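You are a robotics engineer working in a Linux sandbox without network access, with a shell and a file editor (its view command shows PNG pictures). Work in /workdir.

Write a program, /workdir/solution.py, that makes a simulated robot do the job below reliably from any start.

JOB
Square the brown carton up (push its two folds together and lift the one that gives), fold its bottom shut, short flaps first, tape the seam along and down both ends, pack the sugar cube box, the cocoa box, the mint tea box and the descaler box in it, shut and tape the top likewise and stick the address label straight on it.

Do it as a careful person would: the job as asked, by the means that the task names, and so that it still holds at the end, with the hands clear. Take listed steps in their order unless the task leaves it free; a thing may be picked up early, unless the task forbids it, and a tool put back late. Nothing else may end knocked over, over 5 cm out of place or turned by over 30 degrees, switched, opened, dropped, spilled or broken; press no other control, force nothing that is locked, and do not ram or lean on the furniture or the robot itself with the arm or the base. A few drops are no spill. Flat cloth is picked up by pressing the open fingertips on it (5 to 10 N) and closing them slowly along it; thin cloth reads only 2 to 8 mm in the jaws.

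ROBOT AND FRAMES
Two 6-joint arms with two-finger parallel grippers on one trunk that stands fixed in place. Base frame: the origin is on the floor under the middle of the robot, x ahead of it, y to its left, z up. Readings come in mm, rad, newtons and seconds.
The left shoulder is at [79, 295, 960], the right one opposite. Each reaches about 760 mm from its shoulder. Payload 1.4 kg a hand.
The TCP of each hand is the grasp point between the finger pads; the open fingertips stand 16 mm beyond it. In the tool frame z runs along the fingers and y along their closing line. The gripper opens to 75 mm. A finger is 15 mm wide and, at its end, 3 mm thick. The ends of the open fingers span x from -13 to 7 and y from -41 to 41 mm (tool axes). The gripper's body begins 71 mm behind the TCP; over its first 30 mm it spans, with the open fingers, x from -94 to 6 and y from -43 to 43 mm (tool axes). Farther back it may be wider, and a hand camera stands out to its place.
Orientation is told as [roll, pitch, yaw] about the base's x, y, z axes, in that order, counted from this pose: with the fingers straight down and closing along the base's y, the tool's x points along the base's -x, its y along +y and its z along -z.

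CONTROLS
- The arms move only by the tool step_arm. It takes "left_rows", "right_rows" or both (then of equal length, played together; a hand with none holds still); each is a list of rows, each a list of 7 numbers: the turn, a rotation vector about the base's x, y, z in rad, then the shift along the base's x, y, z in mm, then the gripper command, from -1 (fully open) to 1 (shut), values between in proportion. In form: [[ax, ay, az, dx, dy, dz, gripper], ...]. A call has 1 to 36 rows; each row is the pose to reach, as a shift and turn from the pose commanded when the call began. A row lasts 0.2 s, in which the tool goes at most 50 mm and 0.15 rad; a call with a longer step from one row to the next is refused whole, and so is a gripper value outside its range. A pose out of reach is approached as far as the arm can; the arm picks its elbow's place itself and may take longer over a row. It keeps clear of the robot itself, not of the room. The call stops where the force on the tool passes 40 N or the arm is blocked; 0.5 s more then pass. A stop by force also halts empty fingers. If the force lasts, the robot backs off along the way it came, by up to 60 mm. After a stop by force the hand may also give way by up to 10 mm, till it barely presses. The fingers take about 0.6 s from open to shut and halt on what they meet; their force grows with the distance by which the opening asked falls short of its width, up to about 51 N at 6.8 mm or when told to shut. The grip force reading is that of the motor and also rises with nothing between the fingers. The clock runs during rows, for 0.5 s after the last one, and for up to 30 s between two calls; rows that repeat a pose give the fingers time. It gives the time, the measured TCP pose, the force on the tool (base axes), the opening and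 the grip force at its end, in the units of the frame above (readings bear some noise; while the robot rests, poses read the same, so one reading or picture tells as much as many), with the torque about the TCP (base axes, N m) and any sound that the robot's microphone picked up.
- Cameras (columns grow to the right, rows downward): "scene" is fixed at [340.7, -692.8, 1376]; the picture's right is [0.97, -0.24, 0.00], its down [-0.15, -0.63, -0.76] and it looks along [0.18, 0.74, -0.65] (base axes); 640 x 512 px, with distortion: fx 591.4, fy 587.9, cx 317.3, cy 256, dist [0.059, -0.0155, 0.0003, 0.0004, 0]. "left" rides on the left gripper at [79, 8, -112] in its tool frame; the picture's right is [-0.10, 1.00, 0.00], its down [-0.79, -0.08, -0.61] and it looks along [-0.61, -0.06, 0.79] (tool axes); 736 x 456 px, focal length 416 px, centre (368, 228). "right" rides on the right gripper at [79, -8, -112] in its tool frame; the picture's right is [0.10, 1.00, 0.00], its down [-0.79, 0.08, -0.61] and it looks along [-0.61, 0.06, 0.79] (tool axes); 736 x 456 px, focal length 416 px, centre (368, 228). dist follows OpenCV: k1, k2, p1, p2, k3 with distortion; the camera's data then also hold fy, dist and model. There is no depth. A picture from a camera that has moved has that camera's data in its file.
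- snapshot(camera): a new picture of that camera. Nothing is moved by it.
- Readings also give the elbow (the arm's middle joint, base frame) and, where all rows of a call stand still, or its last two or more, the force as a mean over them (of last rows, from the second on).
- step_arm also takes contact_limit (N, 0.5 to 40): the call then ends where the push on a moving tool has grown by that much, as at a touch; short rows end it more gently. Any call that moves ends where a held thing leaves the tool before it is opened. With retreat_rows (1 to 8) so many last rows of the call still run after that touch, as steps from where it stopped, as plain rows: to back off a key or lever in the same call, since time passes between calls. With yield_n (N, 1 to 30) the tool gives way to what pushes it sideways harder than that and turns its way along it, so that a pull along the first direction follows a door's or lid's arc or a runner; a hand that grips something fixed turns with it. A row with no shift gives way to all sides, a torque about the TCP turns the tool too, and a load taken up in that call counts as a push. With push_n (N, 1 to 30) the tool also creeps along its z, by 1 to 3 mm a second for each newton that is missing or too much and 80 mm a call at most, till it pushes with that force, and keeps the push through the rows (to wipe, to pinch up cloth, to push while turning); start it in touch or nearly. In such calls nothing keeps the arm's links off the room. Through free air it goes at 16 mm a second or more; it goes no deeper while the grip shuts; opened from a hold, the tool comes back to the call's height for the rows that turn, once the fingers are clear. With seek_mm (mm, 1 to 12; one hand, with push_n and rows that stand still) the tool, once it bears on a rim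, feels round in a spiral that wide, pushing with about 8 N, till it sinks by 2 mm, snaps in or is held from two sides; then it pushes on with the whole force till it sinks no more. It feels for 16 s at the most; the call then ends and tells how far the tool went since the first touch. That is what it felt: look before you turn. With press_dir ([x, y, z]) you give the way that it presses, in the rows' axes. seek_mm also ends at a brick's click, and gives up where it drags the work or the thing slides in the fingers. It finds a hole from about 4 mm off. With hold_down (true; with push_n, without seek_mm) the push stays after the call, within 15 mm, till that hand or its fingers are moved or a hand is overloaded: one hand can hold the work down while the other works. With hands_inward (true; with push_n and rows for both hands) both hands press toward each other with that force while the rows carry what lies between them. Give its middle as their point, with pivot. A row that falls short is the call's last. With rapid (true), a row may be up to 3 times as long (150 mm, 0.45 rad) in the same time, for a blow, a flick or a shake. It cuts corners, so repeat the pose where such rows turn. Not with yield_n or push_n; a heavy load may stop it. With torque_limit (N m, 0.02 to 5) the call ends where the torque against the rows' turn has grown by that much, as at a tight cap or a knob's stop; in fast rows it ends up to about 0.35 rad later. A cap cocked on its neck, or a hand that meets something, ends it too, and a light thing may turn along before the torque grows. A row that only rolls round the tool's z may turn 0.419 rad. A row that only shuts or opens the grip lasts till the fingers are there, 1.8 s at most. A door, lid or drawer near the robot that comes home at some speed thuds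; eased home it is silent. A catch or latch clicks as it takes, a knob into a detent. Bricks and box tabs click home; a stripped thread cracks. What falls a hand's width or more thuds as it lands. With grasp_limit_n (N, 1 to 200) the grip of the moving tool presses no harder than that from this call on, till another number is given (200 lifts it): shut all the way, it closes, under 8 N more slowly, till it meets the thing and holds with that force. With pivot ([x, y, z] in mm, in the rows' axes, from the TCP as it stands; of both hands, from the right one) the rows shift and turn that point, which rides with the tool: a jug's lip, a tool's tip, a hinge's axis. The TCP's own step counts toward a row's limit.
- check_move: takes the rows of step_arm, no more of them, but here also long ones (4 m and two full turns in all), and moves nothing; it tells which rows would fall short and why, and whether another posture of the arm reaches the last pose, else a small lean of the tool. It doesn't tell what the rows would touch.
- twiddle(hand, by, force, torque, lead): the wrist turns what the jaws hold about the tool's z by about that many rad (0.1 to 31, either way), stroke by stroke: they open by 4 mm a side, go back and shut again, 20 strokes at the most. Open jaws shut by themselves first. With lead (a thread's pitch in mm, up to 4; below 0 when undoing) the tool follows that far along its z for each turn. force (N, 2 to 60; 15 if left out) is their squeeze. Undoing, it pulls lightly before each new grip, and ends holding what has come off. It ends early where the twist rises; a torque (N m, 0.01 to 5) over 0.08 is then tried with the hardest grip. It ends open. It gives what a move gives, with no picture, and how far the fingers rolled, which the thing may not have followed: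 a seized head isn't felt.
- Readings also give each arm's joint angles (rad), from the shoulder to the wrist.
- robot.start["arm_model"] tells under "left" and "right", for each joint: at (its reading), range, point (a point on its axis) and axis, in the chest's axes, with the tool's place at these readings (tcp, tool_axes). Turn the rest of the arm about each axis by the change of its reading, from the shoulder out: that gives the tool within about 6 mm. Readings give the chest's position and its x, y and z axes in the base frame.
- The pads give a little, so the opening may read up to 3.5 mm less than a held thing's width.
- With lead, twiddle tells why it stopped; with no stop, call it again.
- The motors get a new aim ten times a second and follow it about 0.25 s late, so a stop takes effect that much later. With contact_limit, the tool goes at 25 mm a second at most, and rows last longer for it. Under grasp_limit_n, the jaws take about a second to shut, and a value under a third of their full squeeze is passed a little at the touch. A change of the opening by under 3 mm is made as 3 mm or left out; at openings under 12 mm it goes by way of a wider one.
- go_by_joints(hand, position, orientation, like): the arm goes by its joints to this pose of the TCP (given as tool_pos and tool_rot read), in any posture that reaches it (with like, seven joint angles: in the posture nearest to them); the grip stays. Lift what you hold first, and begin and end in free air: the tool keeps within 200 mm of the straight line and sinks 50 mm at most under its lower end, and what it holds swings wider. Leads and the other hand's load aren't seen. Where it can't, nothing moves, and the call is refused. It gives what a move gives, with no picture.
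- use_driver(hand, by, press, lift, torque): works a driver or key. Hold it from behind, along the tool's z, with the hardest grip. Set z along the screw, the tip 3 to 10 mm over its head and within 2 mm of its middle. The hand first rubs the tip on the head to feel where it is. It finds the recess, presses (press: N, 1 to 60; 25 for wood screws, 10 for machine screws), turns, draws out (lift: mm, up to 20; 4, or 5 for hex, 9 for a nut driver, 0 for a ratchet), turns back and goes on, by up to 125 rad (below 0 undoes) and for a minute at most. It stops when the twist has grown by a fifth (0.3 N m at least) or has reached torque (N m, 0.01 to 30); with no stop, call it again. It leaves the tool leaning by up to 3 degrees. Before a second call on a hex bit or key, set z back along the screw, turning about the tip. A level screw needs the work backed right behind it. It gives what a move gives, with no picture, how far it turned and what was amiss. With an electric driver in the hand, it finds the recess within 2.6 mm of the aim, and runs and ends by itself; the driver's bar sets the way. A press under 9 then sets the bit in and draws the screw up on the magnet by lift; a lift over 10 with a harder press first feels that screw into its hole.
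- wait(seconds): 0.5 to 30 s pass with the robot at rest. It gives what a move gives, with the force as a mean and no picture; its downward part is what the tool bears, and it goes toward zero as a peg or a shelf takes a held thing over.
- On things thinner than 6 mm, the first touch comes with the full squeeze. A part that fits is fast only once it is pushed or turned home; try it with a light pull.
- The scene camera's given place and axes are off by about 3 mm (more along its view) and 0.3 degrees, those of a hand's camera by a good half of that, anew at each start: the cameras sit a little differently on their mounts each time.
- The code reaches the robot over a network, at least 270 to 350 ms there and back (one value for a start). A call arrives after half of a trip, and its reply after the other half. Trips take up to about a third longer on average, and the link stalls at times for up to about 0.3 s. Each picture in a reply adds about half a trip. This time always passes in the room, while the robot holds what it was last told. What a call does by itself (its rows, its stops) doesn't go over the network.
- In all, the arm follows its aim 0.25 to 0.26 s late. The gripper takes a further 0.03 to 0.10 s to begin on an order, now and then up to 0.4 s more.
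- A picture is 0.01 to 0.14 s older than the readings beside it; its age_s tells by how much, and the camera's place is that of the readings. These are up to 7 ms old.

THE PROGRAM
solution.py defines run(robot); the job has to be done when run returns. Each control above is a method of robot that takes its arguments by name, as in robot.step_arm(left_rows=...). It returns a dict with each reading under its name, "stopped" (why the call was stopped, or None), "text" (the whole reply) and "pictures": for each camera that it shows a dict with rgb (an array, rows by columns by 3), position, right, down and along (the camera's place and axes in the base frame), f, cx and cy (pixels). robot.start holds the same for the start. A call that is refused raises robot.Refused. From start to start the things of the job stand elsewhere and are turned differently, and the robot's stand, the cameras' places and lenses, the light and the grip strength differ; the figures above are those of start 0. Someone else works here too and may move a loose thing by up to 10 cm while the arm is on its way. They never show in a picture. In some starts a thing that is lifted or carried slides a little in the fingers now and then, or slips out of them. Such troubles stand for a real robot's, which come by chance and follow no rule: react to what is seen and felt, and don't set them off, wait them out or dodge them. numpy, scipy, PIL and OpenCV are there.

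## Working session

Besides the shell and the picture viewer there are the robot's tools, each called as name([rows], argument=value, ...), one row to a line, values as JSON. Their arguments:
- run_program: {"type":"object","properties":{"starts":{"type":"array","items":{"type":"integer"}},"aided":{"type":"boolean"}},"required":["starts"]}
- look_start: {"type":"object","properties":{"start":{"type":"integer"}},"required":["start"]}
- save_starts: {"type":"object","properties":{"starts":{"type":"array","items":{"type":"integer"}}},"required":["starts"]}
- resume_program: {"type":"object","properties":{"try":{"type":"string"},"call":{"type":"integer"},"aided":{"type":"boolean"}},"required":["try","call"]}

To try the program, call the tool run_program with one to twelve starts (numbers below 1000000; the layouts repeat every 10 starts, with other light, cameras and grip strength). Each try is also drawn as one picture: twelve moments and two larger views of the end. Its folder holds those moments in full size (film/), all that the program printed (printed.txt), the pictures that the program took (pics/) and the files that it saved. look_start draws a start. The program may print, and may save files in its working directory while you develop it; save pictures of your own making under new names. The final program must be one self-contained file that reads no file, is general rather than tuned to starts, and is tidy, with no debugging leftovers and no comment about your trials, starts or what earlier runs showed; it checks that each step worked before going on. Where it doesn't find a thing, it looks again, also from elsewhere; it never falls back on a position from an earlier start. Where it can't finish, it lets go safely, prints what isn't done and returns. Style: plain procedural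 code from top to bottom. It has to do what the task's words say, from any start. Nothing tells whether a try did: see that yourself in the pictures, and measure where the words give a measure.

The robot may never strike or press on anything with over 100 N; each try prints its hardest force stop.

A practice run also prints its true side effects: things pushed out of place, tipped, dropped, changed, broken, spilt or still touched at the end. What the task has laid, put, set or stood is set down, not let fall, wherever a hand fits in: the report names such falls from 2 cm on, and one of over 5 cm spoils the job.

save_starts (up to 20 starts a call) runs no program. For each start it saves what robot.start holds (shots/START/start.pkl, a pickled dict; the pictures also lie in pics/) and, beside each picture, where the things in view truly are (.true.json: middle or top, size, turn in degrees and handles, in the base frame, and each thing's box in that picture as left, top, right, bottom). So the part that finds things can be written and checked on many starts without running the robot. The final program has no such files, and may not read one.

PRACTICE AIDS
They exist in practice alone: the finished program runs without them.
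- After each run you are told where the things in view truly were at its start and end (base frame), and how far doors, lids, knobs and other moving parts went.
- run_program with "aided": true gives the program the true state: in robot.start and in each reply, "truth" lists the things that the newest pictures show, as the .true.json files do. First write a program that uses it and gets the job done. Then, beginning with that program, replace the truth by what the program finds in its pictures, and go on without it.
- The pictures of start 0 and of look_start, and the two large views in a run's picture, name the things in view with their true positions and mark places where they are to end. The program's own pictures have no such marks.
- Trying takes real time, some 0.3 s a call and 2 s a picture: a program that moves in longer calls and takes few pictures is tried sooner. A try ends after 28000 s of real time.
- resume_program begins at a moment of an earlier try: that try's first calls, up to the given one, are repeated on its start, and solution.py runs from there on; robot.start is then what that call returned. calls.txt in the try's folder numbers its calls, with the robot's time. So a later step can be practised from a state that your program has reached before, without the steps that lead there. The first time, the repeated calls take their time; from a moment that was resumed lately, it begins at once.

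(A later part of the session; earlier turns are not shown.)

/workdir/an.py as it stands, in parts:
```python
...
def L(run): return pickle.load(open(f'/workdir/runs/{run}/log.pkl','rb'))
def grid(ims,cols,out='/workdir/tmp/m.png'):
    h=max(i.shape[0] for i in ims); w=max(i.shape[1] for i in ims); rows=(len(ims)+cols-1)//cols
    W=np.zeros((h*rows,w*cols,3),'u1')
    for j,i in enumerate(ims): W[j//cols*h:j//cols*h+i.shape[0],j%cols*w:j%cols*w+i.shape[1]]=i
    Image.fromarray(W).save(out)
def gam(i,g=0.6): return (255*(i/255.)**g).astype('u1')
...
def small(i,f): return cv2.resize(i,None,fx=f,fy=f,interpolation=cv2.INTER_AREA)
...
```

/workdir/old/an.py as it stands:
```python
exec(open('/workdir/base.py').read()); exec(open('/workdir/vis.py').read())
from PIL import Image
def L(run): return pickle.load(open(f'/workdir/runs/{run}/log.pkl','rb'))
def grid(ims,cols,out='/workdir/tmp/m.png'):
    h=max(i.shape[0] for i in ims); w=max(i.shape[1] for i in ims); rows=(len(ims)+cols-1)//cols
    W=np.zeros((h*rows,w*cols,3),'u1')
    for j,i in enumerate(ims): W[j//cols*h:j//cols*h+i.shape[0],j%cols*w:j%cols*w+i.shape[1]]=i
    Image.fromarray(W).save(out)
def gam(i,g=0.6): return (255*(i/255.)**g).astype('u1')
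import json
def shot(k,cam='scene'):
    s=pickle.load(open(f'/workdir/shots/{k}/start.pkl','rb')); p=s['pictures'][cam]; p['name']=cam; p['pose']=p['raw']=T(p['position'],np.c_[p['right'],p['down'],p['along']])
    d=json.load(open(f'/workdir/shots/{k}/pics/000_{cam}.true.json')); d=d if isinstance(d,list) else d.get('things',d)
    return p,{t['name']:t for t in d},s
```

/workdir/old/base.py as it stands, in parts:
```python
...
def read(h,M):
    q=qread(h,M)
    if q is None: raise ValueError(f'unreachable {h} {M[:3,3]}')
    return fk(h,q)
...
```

```bash
cd /workdir; grep -A60 "route right" runs/143_start61/dbg.txt | tail -38 | cut -c1-200; grep -A4 "^#217" runs/142_start61/dbg.txt | cut -c1-100;  grep -A30 "^#221" runs/142_start61/dbg.txt | grep "tape gun" | head -4
```

```text
  ROW [ 563.4 -407.   883.7] roller [ 653.2 -241.1  923.6] end [ 527.8 -505.8  876.1] [-0.34, 0.82, 1.11, 1.02, 1.41, 1.64]
  ROW [ 575.8 -399.2  903.3] roller [ 648.5 -226.1  947.7] end [ 549.1 -500.6  894.3] [-0.33, 0.82, 1.06, 1.02, 1.38, 1.58]
  ROW [ 586.8 -390.9  923.4] roller [ 641.6 -212.   970.4] end [ 569.5 -494.2  913.9] [-0.32, 0.81, 1.01, 1.02, 1.35, 1.51]
  ROW [ 596.5 -382.2  943.9] roller [ 632.6 -198.8  991.6] end [ 588.6 -486.8  935. ] [-0.31, 0.81, 0.95, 1.02, 1.31, 1.44]
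  ROW [ 604.8 -373.3  964.8] roller [ 621.9 -186.8 1011.2] end [ 606.3 -478.2  957.4] [-0.3, 0.81, 0.9, 1.02, 1.28, 1.38]
  ROW [ 611.7 -364.   985.8] roller [ 609.9 -176.  1028.9] end [ 622.5 -468.6  981.1] [-0.29, 0.8, 0.85, 1.02, 1.25, 1.31]
#219 t=598 R [ 520.2 -426.2  827.2] e=[ 1.9  1.9 -1.6] F=[ 4.3 -1.6 -5.3] w=21.7; 
   q [-0.38, 0.84, 1.26, 1.02, 1.5, 1.84] [-0.36, 0.14, -0.04]
#222 t=600 R [ 538.  -415.3  848.7] e=[3.6 6.7 2.4] F=[-1.7 -0.2 -4.2] w=30.0; 
   q [-0.37, 0.83, 1.21, 1.03, 1.44, 1.77] [-0.05, -0.04, -0.04]
#225 t=603 R [ 551.1 -410.4  862.6] e=[ 1.5  4.4 -2.1] F=[-7.8  2.1 -7.3] w=21.7; 
   q [-0.35, 0.84, 1.16, 1.03, 1.43, 1.71] [-0.41, -0.03, -0.07]
#228 t=605 R [ 563.3 -403.3  879.9] e=[-0.1  4.  -3.8] F=[-4.7  1.3 -7.4] w=21.7; 
   q [-0.34, 0.83, 1.11, 1.02, 1.4, 1.65] [-0.36, 0.03, -0.05]
#231 t=607 R [ 574.5 -395.5  899.1] e=[-1.4  3.9 -4.2] F=[-5.5  0.6 -7. ] w=21.7; 
   q [-0.33, 0.82, 1.06, 1.03, 1.37, 1.59] [-0.34, 0.02, -0.01]
#234 t=609 R [ 587.1 -386.8  923.7] e=[0.2 4.2 0.2] F=[ 7.9 -2.4 -4.5] w=21.7; 
   q [-0.32, 0.82, 1.0, 1.03, 1.34, 1.52] [-0.29, 0.14, -0.06]
#237 t=611 R [ 595.4 -378.7  942.7] e=[-1.3  3.7 -1.3] F=[ 7.5 -2.8 -2.5] w=21.7; 
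   q [-0.31, 0.82, 0.95, 1.03, 1.3, 1.45] [-0.34, 0.14, -0.06]
#240 t=613 R [ 603.9 -370.4  962.1] e=[-1.1  3.2 -2.8] F=[-6.4  0.9 -7.7] w=21.7; 
   q [-0.3, 0.82, 0.89, 1.04, 1.26, 1.38] [-0.37, -0.02, -0.06]
#243 t=615 R [ 611.4 -361.8  981. ] e=[-0.5  2.4 -5. ] F=[-6.2  1.7 -9.2] w=21.7; 
   q [-0.28, 0.82, 0.83, 1.04, 1.24, 1.32] [-0.39, -0.09, -0.11]
Traceback (most recent call last):
  File "solution.py", line 1202, in tape
    turn_gun(); place_for_taping(); take_gun(TAPE_GRASP); run_gun(); lay('right',G.held['right'].source)
                                                          ~~~~~~~^^
  File "solution.py", line 1168, in run_gun
    travel({'left':68},right=toward('right',roller(-140,60,0),EZ*45),left=straddle_pose(M,45,118)); grasp=sight_gun()
    ~~~~~~^^^^^^^^^^^^^^^^^^^^^^^^^^^^^^^^^^^^^^^^^^^^^^^^^^^^^^^^^^^^^^^^^^^^^^^^^^^^^^^^^^^^^^^^
  File "solution.py", line 305, in travel
    play({h:path},{h:[G.opening[h]]*half+[opening]*(len(path)-half)})
    ~~~~^^^^^^^^^^^^^^^^^^^^^^^^^^^^^^^^^^^^^^^^^^^^^^^^^^^^^^^^^^^^^
  File "solution.py", line 1439, in play
    raise Trouble('end')
<run_path>.Trouble: end

#217 t=597 R [ 583.4 -389.9  922.6] e=[ -53.1 -210.8 -267.8] F=[-0.2  0.3 -0.9] w=0.0; ['stopped in 
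TROUBLE a move was cut short (stopped in row 6 (right hand): the held thing left the tool; the comma
#218 t=598 R [ 583.9 -390.   922.7] e=[ 0.4 -0.1  0.2] F=[1.1 0.2 0.9] w=0.0; 
#219 t=599 R [ 583.1 -390.9  923. ] e=[-0.8 -0.9  0.3] F=[-9.1  3.4 -2.1] w=0.0; 
#220 t=601 R [ 566.8 -395.6  958.8] e=[-0.8 -0.2 -5.5] F=[-5.2  3.  -3.2] w=0.0; 
  locate tape gun ['scene'] [60.4 -7.2  0.6] seen 0.79 agree 0.97 fill 0.97 doubt 0.4
  SEE tape gun [ 641. -255.  779.] 85
  locate tape gun ['right'] [6.1 1.5 0. ] seen 0.92 agree 0.82 fill 0.97 doubt 0.3
  SEE tape gun [ 645. -252.  779.] 86 err [ 0.7 -1.4  0. ] 0.9
```

```bash
cd /workdir; python3 - <<'E'
exec(open('/workdir/an.py').read())
E=L('143_start61'); ims=[]
for e in E:
    if 219<e['n']<231:
        print(e['n'],e['p']['name'],{k:(v['centre'],v.get('yaw'),v.get('tilt')) for k,v in e['truth'].items() if 'gun' in k})
R=[small(gam(e['p']['rgb']),0.6) for e in E if 219<e['n']<231 and e['p']['name']=='right']
S=[small(gam(e['p']['rgb']),0.69) for e in E if 219<e['n']<231 and e['p']['name']=='scene']
grid(R+S,4)
E
```

```text
220 right {'red tape gun': ([528.0, -377.0, 834.0], 55.0, 4)}
221 scene {'red tape gun': ([528.0, -377.0, 834.0], 55.0, 4)}
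223 right {'red tape gun': ([543.0, -364.0, 825.0], 59.0, 20)}
224 scene {'red tape gun': ([543.0, -364.0, 825.0], 59.0, 20)}
226 right {'red tape gun': ([554.0, -361.0, 838.0], 62.0, 21)}
227 scene {'red tape gun': ([554.0, -361.0, 838.0], 62.0, 21)}
229 right {'red tape gun': ([563.0, -353.0, 855.0], 66.0, 21)}
230 scene {'red tape gun': ([563.0, -353.0, 855.0], 66.0, 21)}
```

View /workdir/tmp/m.png

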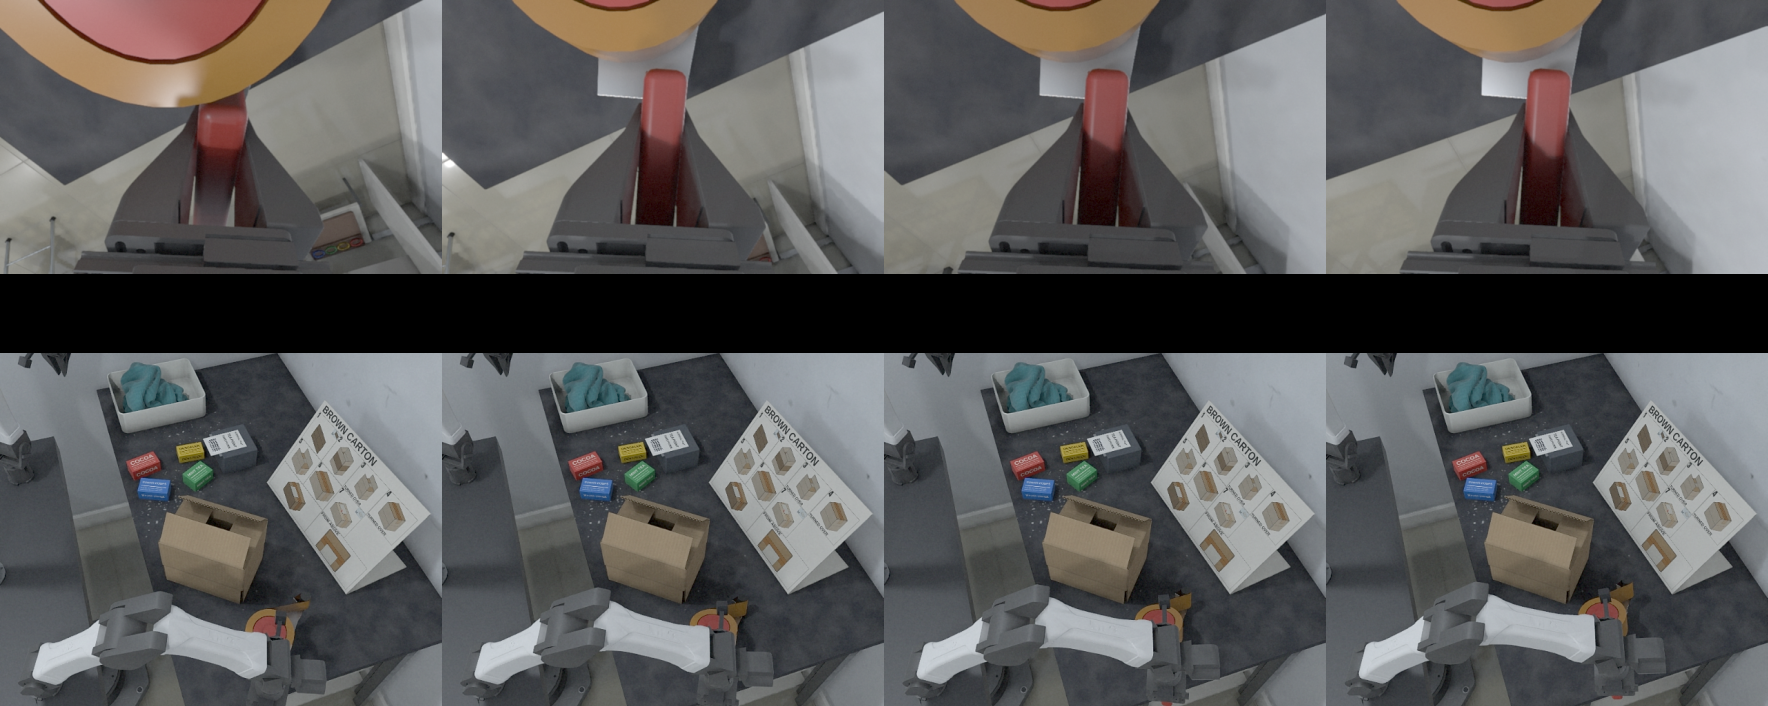

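```bash
cd /workdir; for k in 61 62 67; do echo "--- $k"; grep -A200 "^#.*left the tool" runs/142_start$k/dbg.txt | grep "TROUBLE\|tape gun\|best of" | cut -c1-200 | sed -n 2,9p; done; echo; grep "gun aside" runs/142*/dbg.txt; grep -A75 "== 9 tape" runs/142_start69/dbg.txt | cut -c1-190 | grep -v "^  locate\|^  carton" | sed -n 12,70p
```

```text
--- 61
  locate tape gun ['scene'] [60.4 -7.2  0.6] seen 0.79 agree 0.97 fill 0.97 doubt 0.4
  SEE tape gun [ 641. -255.  779.] 85
  best of rated 1.00 @1 turn_gun.<locals>.ratings
  best of rated -20.00 @1 carry_gun.<locals>.ratings
  locate tape gun ['right'] [6.1 1.5 0. ] seen 0.92 agree 0.82 fill 0.97 doubt 0.3
  SEE tape gun [ 645. -252.  779.] 86 err [ 0.7 -1.4  0. ] 0.9
TROUBLE a pose is out of reach of the right arm [('tape', 1202), ('turn_gun', 1095), ('carry_gun', 1087), ('take_gun', 1078), ('travel', 296)]
  best of rated 1.00 @1 turn_gun.<locals>.ratings
--- 62
  locate tape gun ['scene'] [ 67.8 -28.    0.4] seen 1.00 agree 0.90 fill 0.96 doubt 0.4
  SEE tape gun [ 659. -287.  779.] 71
  best of rated 1.00 @1 turn_gun.<locals>.ratings
  best of rated -20.00 @1 carry_gun.<locals>.ratings
  locate tape gun ['right'] [ 1.2 -0.1  0. ] seen 1.00 agree 0.97 fill 0.98 doubt 0.2
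  SEE tape gun [ 659. -286.  779.] 72 err [2.6 3.3 0. ] 0.7
TROUBLE a pose is out of reach of the right arm [('tape', 1202), ('turn_gun', 1095), ('carry_gun', 1087), ('take_gun', 1078), ('travel', 296)]
  best of rated 1.00 @1 turn_gun.<locals>.ratings
--- 67
  locate tape gun ['scene'] [57.1  1.3  0.7] seen 0.33 agree 1.00 fill 1.00 doubt 5.1
  locate tape gun ['right'] [47.6  6.   0.3] seen 0.89 agree 0.98 fill 0.98 doubt 0.3
  SEE tape gun [ 683. -363.  779.] 61 err [5.1 0.1 0. ] 0.7
  best of rated 1.00 @3 turn_gun.<locals>.ratings
  best of rated -20.00 @3 carry_gun.<locals>.ratings
  locate tape gun ['right'] [ 0.8 -2.3 -0. ] seen 1.00 agree 0.90 fill 0.99 doubt 0.2
  SEE tape gun [ 685. -367.  779.] 60 err [ 3.2 -2.8  0. ] 0.3
TROUBLE a pose is out of reach of the right arm [('tape', 1202), ('turn_gun', 1095), ('carry_gun', 1087), ('take_gun', 1078), ('travel', 296)]

runs/142_start60/dbg.txt:  gun aside 7 score 10.6
runs/142_start60/dbg.txt:  gun aside 4 score 13.3
runs/142_start62/dbg.txt:  gun aside 3 score 13.4
runs/142_start62/dbg.txt:  gun aside 3 score 13.1
runs/142_start64/dbg.txt:  gun aside -1 score 15.6
runs/142_start64/dbg.txt:  gun aside -3 score 15.0
runs/142_start65/dbg.txt:  gun aside 7 score 12.8
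runs/142_start65/dbg.txt:  gun aside 7 score 14.5
runs/142_start66/dbg.txt:  gun aside 6 score 14.6
runs/142_start66/dbg.txt:  gun aside 3 score 15.1
runs/142_start67/dbg.txt:  gun aside 6 score 15.8
runs/142_start68/dbg.txt:  gun aside 2 score 14.3
runs/142_start68/dbg.txt:  gun aside 5 score 15.4
runs/142_start69/dbg.txt:  gun aside 5 score 15.5
#204 t=567 R [ 439.1 -488.3  807.1] e=[-4.7  2.6 -4.9] F=[-0.5  0.9 -7.3] w=21.8; 
  route right 2 11 lack 0 
#205 t=576 R [ 601.7 -200.3 1173.2] e=[-2.4  3.9  1.1] F=[-0.1  0.3 -1.1] w=21.8; 
#206 t=582 L [ 425.1  -68.6 1014.1] e=[-7.7 -2.6  1.7] F=[-3.8  4.2 -2.4] w=67.7; 
  gun aside 5 score 15.5
#208 t=585 R [ 613.3 -202.7 1087.2] e=[-1.7  4.2  4.3] F=[ 2.9 -0.3 -0.3] w=21.8; 
  SEE carton [469. -97. 877.] 139 sk 88 [ 44 101  44  97   0   0   0   0] err [ 0.6 -1.1  0.6] 0.2 true sk 88 [ 43 100  43  99   1   0   0   0] tilt 0
#210 t=587 L [428.8 -71.2 996.5] e=[-3.9 -5.2  2.2] F=[ 5.1 -5.7  3.1] w=67.7; 
#211 t=588 L [431.5 -68.8 996.7] e=[-1.  -2.8  2.5] F=[ 3.6 -3.7  3.6] w=67.3; 
#212 t=590 L [432.3 -67.5 996.9] e=[-0.1 -1.3  2.7] F=[-3.8  2.5 -1.1] w=67.3; 
#213 t=591 L [432.4 -67.6 996.4] e=[-0.  -1.4  2.2] F=[-3.   2.3  0.3] w=67.3; 
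#214 t=592 L [432.8 -66.9 984.2] e=[ 2.4 -2.9  7.7] F=[-6.8  4.8 -2.7] w=67.3; 
#215 t=594 L [431.  -68.9 966.4] e=[  7.1 -11.8  16.2] F=[-7.7  6.1  0.1] w=59.6; 
#216 t=596 L [424.1 -64.4 944.3] e=[  7.3 -14.9  19.4] F=[ 5.1 -6.  10.4] w=52.9; 
#217 t=598 L [421.7 -63.4 939.5] e=[ 10.6 -19.8  32.7] F=[ 2.1 -2.7 12.3] w=44.0; 
#218 t=600 L [421.8 -63.5 939.4] e=[ 16.7 -26.   48.4] F=[ 1.6 -3.3 16. ] w=37.7; 
#219 t=601 L [420.4 -63.5 937.5] e=[ 21.1 -32.1  57.8] F=[-3.   1.9 13.6] w=32.9; 
  straddle [-6.1 56.9 43.1]
  SEE carton [495. -65. 877.] 138 sk 88 [90 90 90 90  0  0  0  0] err [-3.5 -7.1  0.9] 0.1 true sk 88 [ 28 100  43  99  -5   0   0   0] tilt 0
#221 t=604 R [ 619.8 -161.7 1077.6] e=[-1.7  2.9  4.7] F=[-0.7 -0.3 -1.6] w=21.8; 
#222 t=605 R [ 621.9 -163.9 1074.3] e=[0.4 0.5 1.4] F=[ 0.6  0.5 -1.6] w=21.8; 
#223 t=606 R [ 620.9 -163.7 1070.3] e=[-0.5  0.7 -2.8] F=[-1.4  0.5 -2.8] w=21.8; 
#224 t=607 R [ 621.2 -163.9 1070.7] e=[-0.2  0.5 -2.4] F=[-2.1 -0.1 -3.3] w=21.8; 
#225 t=612 R [ 612.1 -154.7 1063.4] e=[ 22.5 -24.1  15.2] F=[ 5.5 -3.8 -3. ] w=21.8; 
  roll [  -3.6 -108.    -2. ] 2
  touch [  -3.6 -108.    -2. ]
#226 t=614 R [ 621.6 -166.7 1074.8] e=[ 0.2 -2.3  1.8] F=[-0.9  0.6 -5. ] w=21.8; 
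#227 t=615 R [ 622.7 -163.7 1073. ] e=[1.3 0.7 0.1] F=[-4.8 -0.2 -3.9] w=21.8; 
#228 t=616 R [ 621.5 -163.4 1071.6] e=[ 0.1  1.  -1.5] F=[-2.3 -0.8 -5.8] w=21.8; 
#229 t=617 R [ 621.1 -163.5 1071.9] e=[-0.3  1.  -1.1] F=[-2.   0.  -3.7] w=21.8; 
#230 t=622 R [ 610.9 -153.1 1062.5] e=[ 29.6 -30.2  20.9] F=[ 5.2 -4.2 -3.5] w=21.8; 
  roll [  -3.5 -106.1   -2.9] 2
  touch [  -3.5 -106.1   -2.9]
#231 t=625 R [ 628.9 -158.7 1074.5] e=[ 0.1 -2.5  1.6] F=[ 0.1 -1.2 -4.4] w=21.8; 
#232 t=626 R [ 629.2 -156.8 1072.2] e=[ 0.3 -0.5 -0.8] F=[-5.7  0.9 -4. ] w=21.8; 
#233 t=627 R [ 628.8 -157.  1071.8] e=[ 0.  -0.8 -1.3] F=[-9.2 -0.2 -6.1] w=21.8; 
#234 t=628 R [ 629.1 -156.8 1071.8] e=[ 0.3 -0.6 -1.3] F=[-4.6 -0.7 -4.4] w=21.8; 
#235 t=633 R [ 618.4 -143.4 1065. ] e=[ 27.1 -26.7  21. ] F=[ 5.7 -4.1 -2.4] w=21.8; 
  roll [   8.7 -105.    -0.4] 1
  touch [   8.7 -105.    -0.4]
#236 t=635 R [ 618.4 -173.3 1068.4] e=[ 4.5 -0.9 -4.7] F=[ 5.2  0.7 -5.4] w=21.8; 
#237 t=637 R [ 613.3 -170.9 1073.1] e=[-0.8  1.7  0.1] F=[ 5.2  0.7 -5.2] w=21.8; 
#238 t=641 R [ 601.2 -160.8 1069.8] e=[ 24.2 -26.6  26.3] F=[ 7.3 -4.4 -2.9] w=21.8; 
  roll [ -14.3 -106.3    3.9] 2
  touch [ -14.3 -106.3    3.9]
TROUBLE the tape does not catch on the carton [('tape', 1202)]
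#239 t=643 L [418.7 -63.7 940.6] e=[ 3.3 -8.3 18.4] F=[-6.7  6.4  2.7] w=32.9; R [ 610.1 -172.  1083.8] e=[  8.5 -10.7  13.2] F=[-4.6 -1.3 -6. ] w=21.8; 
#240 t=644 L [405.1 -47.9 945.1] e=[-4.7  3.8 -3.7] F=[-8.1  9.8 -3.9] w=32.9; 
#241 t=646 R [ 603.1 -166.9 1112.2] e=[ 1.2 -5.3 -3.9] F=[-2.3  0.4 -7.2] w=21.8; 
  route right 1 32 lack 0 
#242 t=657 R [ 444.2 -490.2  823.1] e=[0.8 0.4 6. ] F=[-4.9  2.1 -4. ] w=21.8; 
#243 t=658 R [ 442.5 -490.4  795.9] e=[-1.   0.3  3.9] F=[ 0.1  0.  -2.1] w=21.8; 
#244 t=659 R [ 442.6 -490.5  792.6] e=[-0.9  0.2  0.6] F=[-2.5  1.4 -2.7] w=21.8; 
#245 t=661 R [ 442.4 -490.5  775.2] e=[-1.1  0.2  0.2] F=[ 3.6 -1.4 -2.9] w=21.8; 
#246 t=662 R [ 442.9 -490.2  770.6] e=[-0.7  0.5 -1.4] F=[-0.3  0.1  2.2] w=21.8; 
#247 t=665 R [ 442.5 -490.4  770.1] e=[-1.   0.3 -1.9] F=[-2.   1.   1.5] w=50.0; 
#248 t=666 R [ 442.2 -490.   834.6] e=[-1.5  0.8 -7.4] F=[-2.2  2.7 -2.8] w=50.0; 
#249 t=672 L [ 235.1  534.6 1011.3] e=[ 3.7 -0.9  2.1] F=[4.2 1.5 3.9] w=33.7; 
#250 t=676 R [ 169.1 -458.  1010. ] e=[ 2.6 -2.3  1.3] F=[ 1.9 -0.9  2. ] w=50.0; 
```

View /workdir/runs/142_start69/film.png

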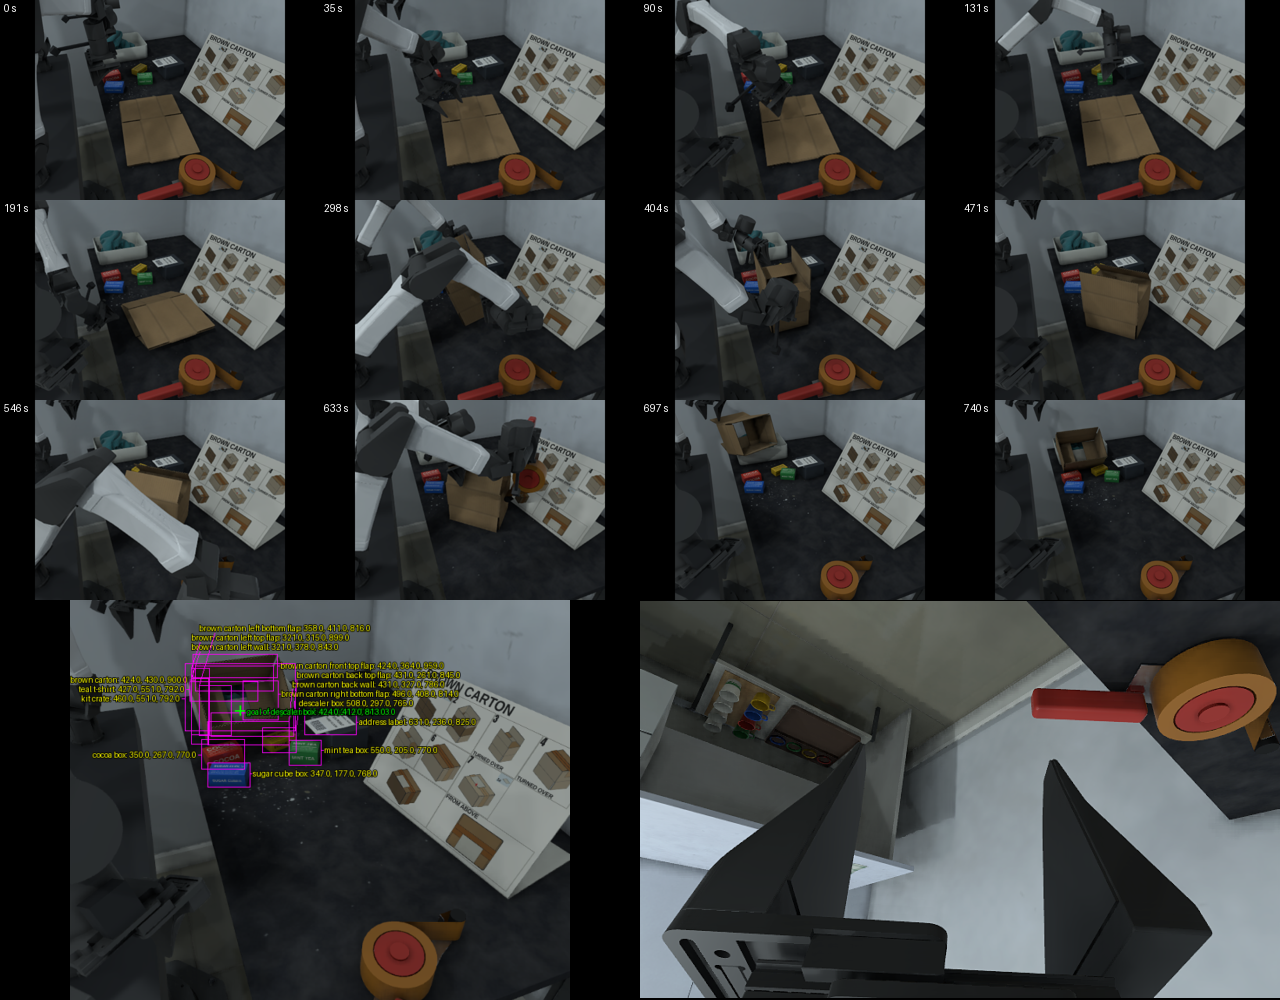

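```bash
cd /workdir; cat > solution.py <<'E'
def run(robot):
    r=robot.snapshot(camera='scene')
    print([(t['name'],t.get('centre',t.get('top')),t.get('now')) for t in r['truth'] if 'carton' in t['name']][:9])
    robot.snapshot(camera='left')
E
grep -A60 "== 3 square" runs/142_start63/dbg.txt | cut -c1-200 | grep -v "^  locate\|^#\|route" | head -40; grep -n "" runs/142_start69/calls.txt | sed -n 207,216p
```

```text
== 3 square the carton 32s 13:21:21
  best of rated 1.00 @4 overbend.<locals>.<lambda>
  carton ['scene'] [-0.3  0.5] [-0.  -0.1] seen 0.54 agree 0.99 doubt 0.3 cover 30406
  SEE carton [ 467. -160.  787.] 97 sk 27 [0 0 0 0 0 0 0 0] err [-0.7 -1.7 -1.3] 0.3 true sk 27 [0 0 0 0 0 0 0 0] tilt 0
  carton ['scene'] [0. 0.] [ 0. -0.] seen 1.00 agree 0.67 doubt 0.3 cover 67556
  carton ['scene'] [-12.   96.1] [-4.8 -6.3] seen 1.00 agree 0.26 doubt 2.3 cover 46302
  SEE carton [460. -94. 828.] 97 sk 90 [0 0 0 0 0 0 0 0] err [-0.1 -5.5 -0.2] -0.1 true sk 92 [0 0 0 0 0 0 0 0] tilt 0
SAVED 3 call 122
== 4 turn the bottom up 45s 13:22:23
  best of rated 1.00 @14 tumble.<locals>.holdable
  best of rated 1.00 @1 shove_postures.<locals>.<lambda>
  best of rated 1.00 @1 shove_postures.<locals>.on_the_way
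  best of rated 1.00 @1 shove_postures.<locals>.<lambda>
  best of rated 1.00 @1 shove_postures.<locals>.on_the_way
  carton ['scene'] [0.2 6.2] [0.3 0.1] seen 0.37 agree 0.82 doubt 0.6 cover 26620
  SEE carton [460. -88. 828.] 97 sk 90 [0 0 0 0 0 0 0 0] err [-0.2  0.8 -0.5] 0.5 true sk 92 [0 0 0 0 0 0 0 0] tilt 0
  carton ['scene'] [ 1.3 17.8] [ -1.  -12.9] seen 0.93 agree 0.89 doubt 0.3 cover 58050
  SEE carton [486. -74. 826.] 89 sk 77 [0 0 0 0 0 0 0 0] err [-1.  -1.9 -0.1] 0.0 true sk 76 [0 0 0 0 0 0 0 0] tilt 0
  best of rated 1.00 @17 tumble.<locals>.ratings
  carton ['scene'] [104.9  -7.3] [-6.7 -0. ] seen 0.51 agree 0.50 doubt 0.8 cover 24260
  SEE carton [591. -81. 826.] 82 sk 77 [0 0 0 0 0 0 0 0] err [103.9  -9.5  -0.2] -6.7 true sk 76 [0 0 0 0 0 0 0 0] tilt 0
TROUBLE the carton is not where it was [('tumble', 962), ('confirm_carton', 618)]
  carton ['scene'] [-0.  0.] [-0. -0.] seen 0.93 agree 0.89 doubt 0.3 cover 61025
  carton ['scene'] [ 84.5 -99.2] [45.9 -2.7 -0.7  5.2  1.   1.7] seen 0.83 agree 0.30 doubt 1.5 cover 36043
  SEE carton [486. -74. 826.] 89 sk 77 [0 0 0 0 0 0 0 0] err [-1.  -1.9 -0.1] 0.0 true sk 76 [0 0 0 0 0 0 0 0] tilt 0
  SEE label [598. 173. 825.] -4 err [-0.8 -1.4  0. ] 0.7
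207:207 582.3 s snapshot
208:208 584.8 s step_arm
209:209 585.2 s snapshot
210:210 587.2 s step_arm
211:211 588.4 s step_arm
212:212 589.7 s step_arm
213:213 590.9 s step_arm
214:214 592.4 s step_arm
215:215 594.2 s step_arm
216:216 596.4 s step_arm
```

resume_program(try="142_start69", call=213, aided=true)

```text
start 69: the program ran to its end; ended at 592 s after 2 calls; force stops 0; side effects: parcel back bottom is still touched; parcel gun is still touched; picture: runs/144_start69/film.png
truly, at the start (base frame, mm): brown carton middle [457.0, -44.0, 752.0], turned -97.0 degrees; sugar cube box middle [348.0, 178.0, 768.0], turned -21.0 degrees; brown carton inside top [412.0, -38.0, 828.0], turned -97.0 degrees; cocoa box middle [351.0, 278.0, 770.0], turned 5.0 degrees; mint tea box middle [507.0, 197.0, 770.0], turned -14.0 degrees; descaler box middle [509.0, 302.0, 765.0], turned 36.0 degrees; address label middle [631.0, 236.0, 825.0], turned -85.0 degrees; brown carton left bottom flap middle [376.0, -3.0, 758.0], turned to 0.0 degrees (shut 90.0, open 0.0); brown carton front bottom flap middle [368.0, -32.0, 752.0], turned to 0.0 degrees (shut 90.0, open 0.0); brown carton back bottom flap middle [349.0, -181.0, 761.0], turned to 0.0 degrees (shut 90.0, open 0.0); brown carton left wall middle [460.0, -14.0, 758.0], turned to 2.0 degrees (shut 90.0, open 0.0); brown carton right bottom flap middle [349.0, -211.0, 754.0], turned to -0.0 degrees (shut 90.0, open 0.0); brown carton back wall middle [437.0, -192.0, 761.0], turned to 178.0 degrees (shut 90.0, open 0.0); brown carton right wall middle [433.0, -223.0, 754.0], turned to 2.0 degrees (shut 90.0, open 0.0); brown carton left top flap middle [545.0, -25.0, 758.0], turned to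 0.0 degrees (shut 90.0, open 0.0); brown carton front top flap middle [545.0, -55.0, 752.0], turned to 0.0 degrees (shut 90.0, open 0.0)
truly, at the end (base frame, mm): brown carton middle [418.0, -150.0, 878.0], turned -41.0 degrees; sugar cube box middle [348.0, 178.0, 768.0], turned -21.0 degrees; brown carton inside top [469.0, -92.0, 922.0], turned -41.0 degrees; cocoa box middle [351.0, 278.0, 770.0], turned 5.0 degrees; descaler box middle [509.0, 302.0, 765.0], turned 36.0 degrees; brown carton front bottom flap middle [436.0, -130.0, 956.0], turned to 43.3 degrees (shut 90.0, open 0.0); red tape gun middle [620.0, -225.0, 1037.0], turned 93.0 degrees; brown carton left bottom flap middle [418.0, -48.0, 918.0], turned to 99.2 degrees (shut 90.0, open 0.0); brown carton back bottom flap middle [505.0, -57.0, 954.0], turned to 46.2 degrees (shut 90.0, open 0.0); brown carton left wall middle [390.0, -23.0, 877.0], turned to 88.4 degrees (shut 90.0, open 0.0); brown carton right bottom flap middle [523.0, -138.0, 917.0], turned to 100.4 degrees (shut 90.0, open 0.0); brown carton right wall middle [551.0, -163.0, 877.0], turned to 88.4 degrees (shut 90.0, open 0.0); brown carton left top flap middle [389.0, -24.0, 792.0], turned to -0.0 degrees (shut 90.0, open 0.0); brown carton front top flap middle [419.0, -150.0, 789.0], turned to 1.2 degrees (shut 90.0, open 0.0); brown carton back top flap middle [521.0, -38.0, 788.0], turned to 1.8 degrees (shut 90.0, open 0.0); brown carton right top flap middle [550.0, -164.0, 792.0], turned to -0.0 degrees (shut 90.0, open 0.0)
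truly, parts that move: brown carton left bottom flap turns from 90 (shut) to 0 (open) degrees: 0 at the start, 0 to 162.9 on the way, 99.2 at the end; brown carton front bottom flap turns from 90 (shut) to 0 (open) degrees: 0 at the start, -0.8 to 77.3 on the way, 43.3 at the end; brown carton back bottom flap turns from 90 (shut) to 0 (open) degrees: 0 at the start, 0 to 76.9 on the way, 46.2 at the end; brown carton left wall turns from 90 (shut) to 0 (open) degrees: 2 at the start, 2 to 135 on the way, 88.4 at the end; brown carton right bottom flap turns from 90 (shut) to 0 (open) degrees: -0 at the start, -0 to 165.1 on the way, 100.4 at the end; brown carton back wall turns from 90 (shut) to 0 (open) degrees: 178 at the start, 45 to 178 on the way, 91.6 at the end; brown carton right wall turns from 90 (shut) to 0 (open) degrees: 2 at the start, 2 to 135 on the way, 88.4 at the end; brown carton left top flap turns from 90 (shut) to 0 (open) degrees: 0 at the start, 0 to 0 on the way, -0 at the end
[('brown carton', [418.0, -150.0, 878.0], None), ('brown carton front bottom flap', [436.0, -130.0, 956.0], 43.3), ('brown carton left bottom flap', [418.0, -48.0, 918.0], 99.2), ('brown carton back bottom flap', [504.0, -57.0, 954.0], 46.2), ('brown carton left wall', [390.0, -23.0, 877.0], 88.4), ('brown carton right bottom flap', [523.0, -138.0, 917.0], 100.4), ('brown carton back wall', [522.0, -37.0, 876.0], 91.6), ('brown carton right wall', [551.0, -163.0, 877.0], 88.4), ('brown carton left top flap', [389.0, -24.0, 792.0], -0.0)]
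```

```bash
cd /workdir; python3 - <<'E'
exec(open('an.py').read())
import glob
fs=sorted(glob.glob('runs/144_start69/pics/*.png')); print(fs)
ims=[gam(np.array(Image.open(f).convert('RGB'))) for f in fs[-2:]]
E=L('142_start69'); ims+=[gam(e['p']['rgb']) for e in E if e['n'] in(207,220)]
grid(ims,2)
E
```

```text
['runs/144_start69/pics/257_scene.png', 'runs/144_start69/pics/258_left.png']
```

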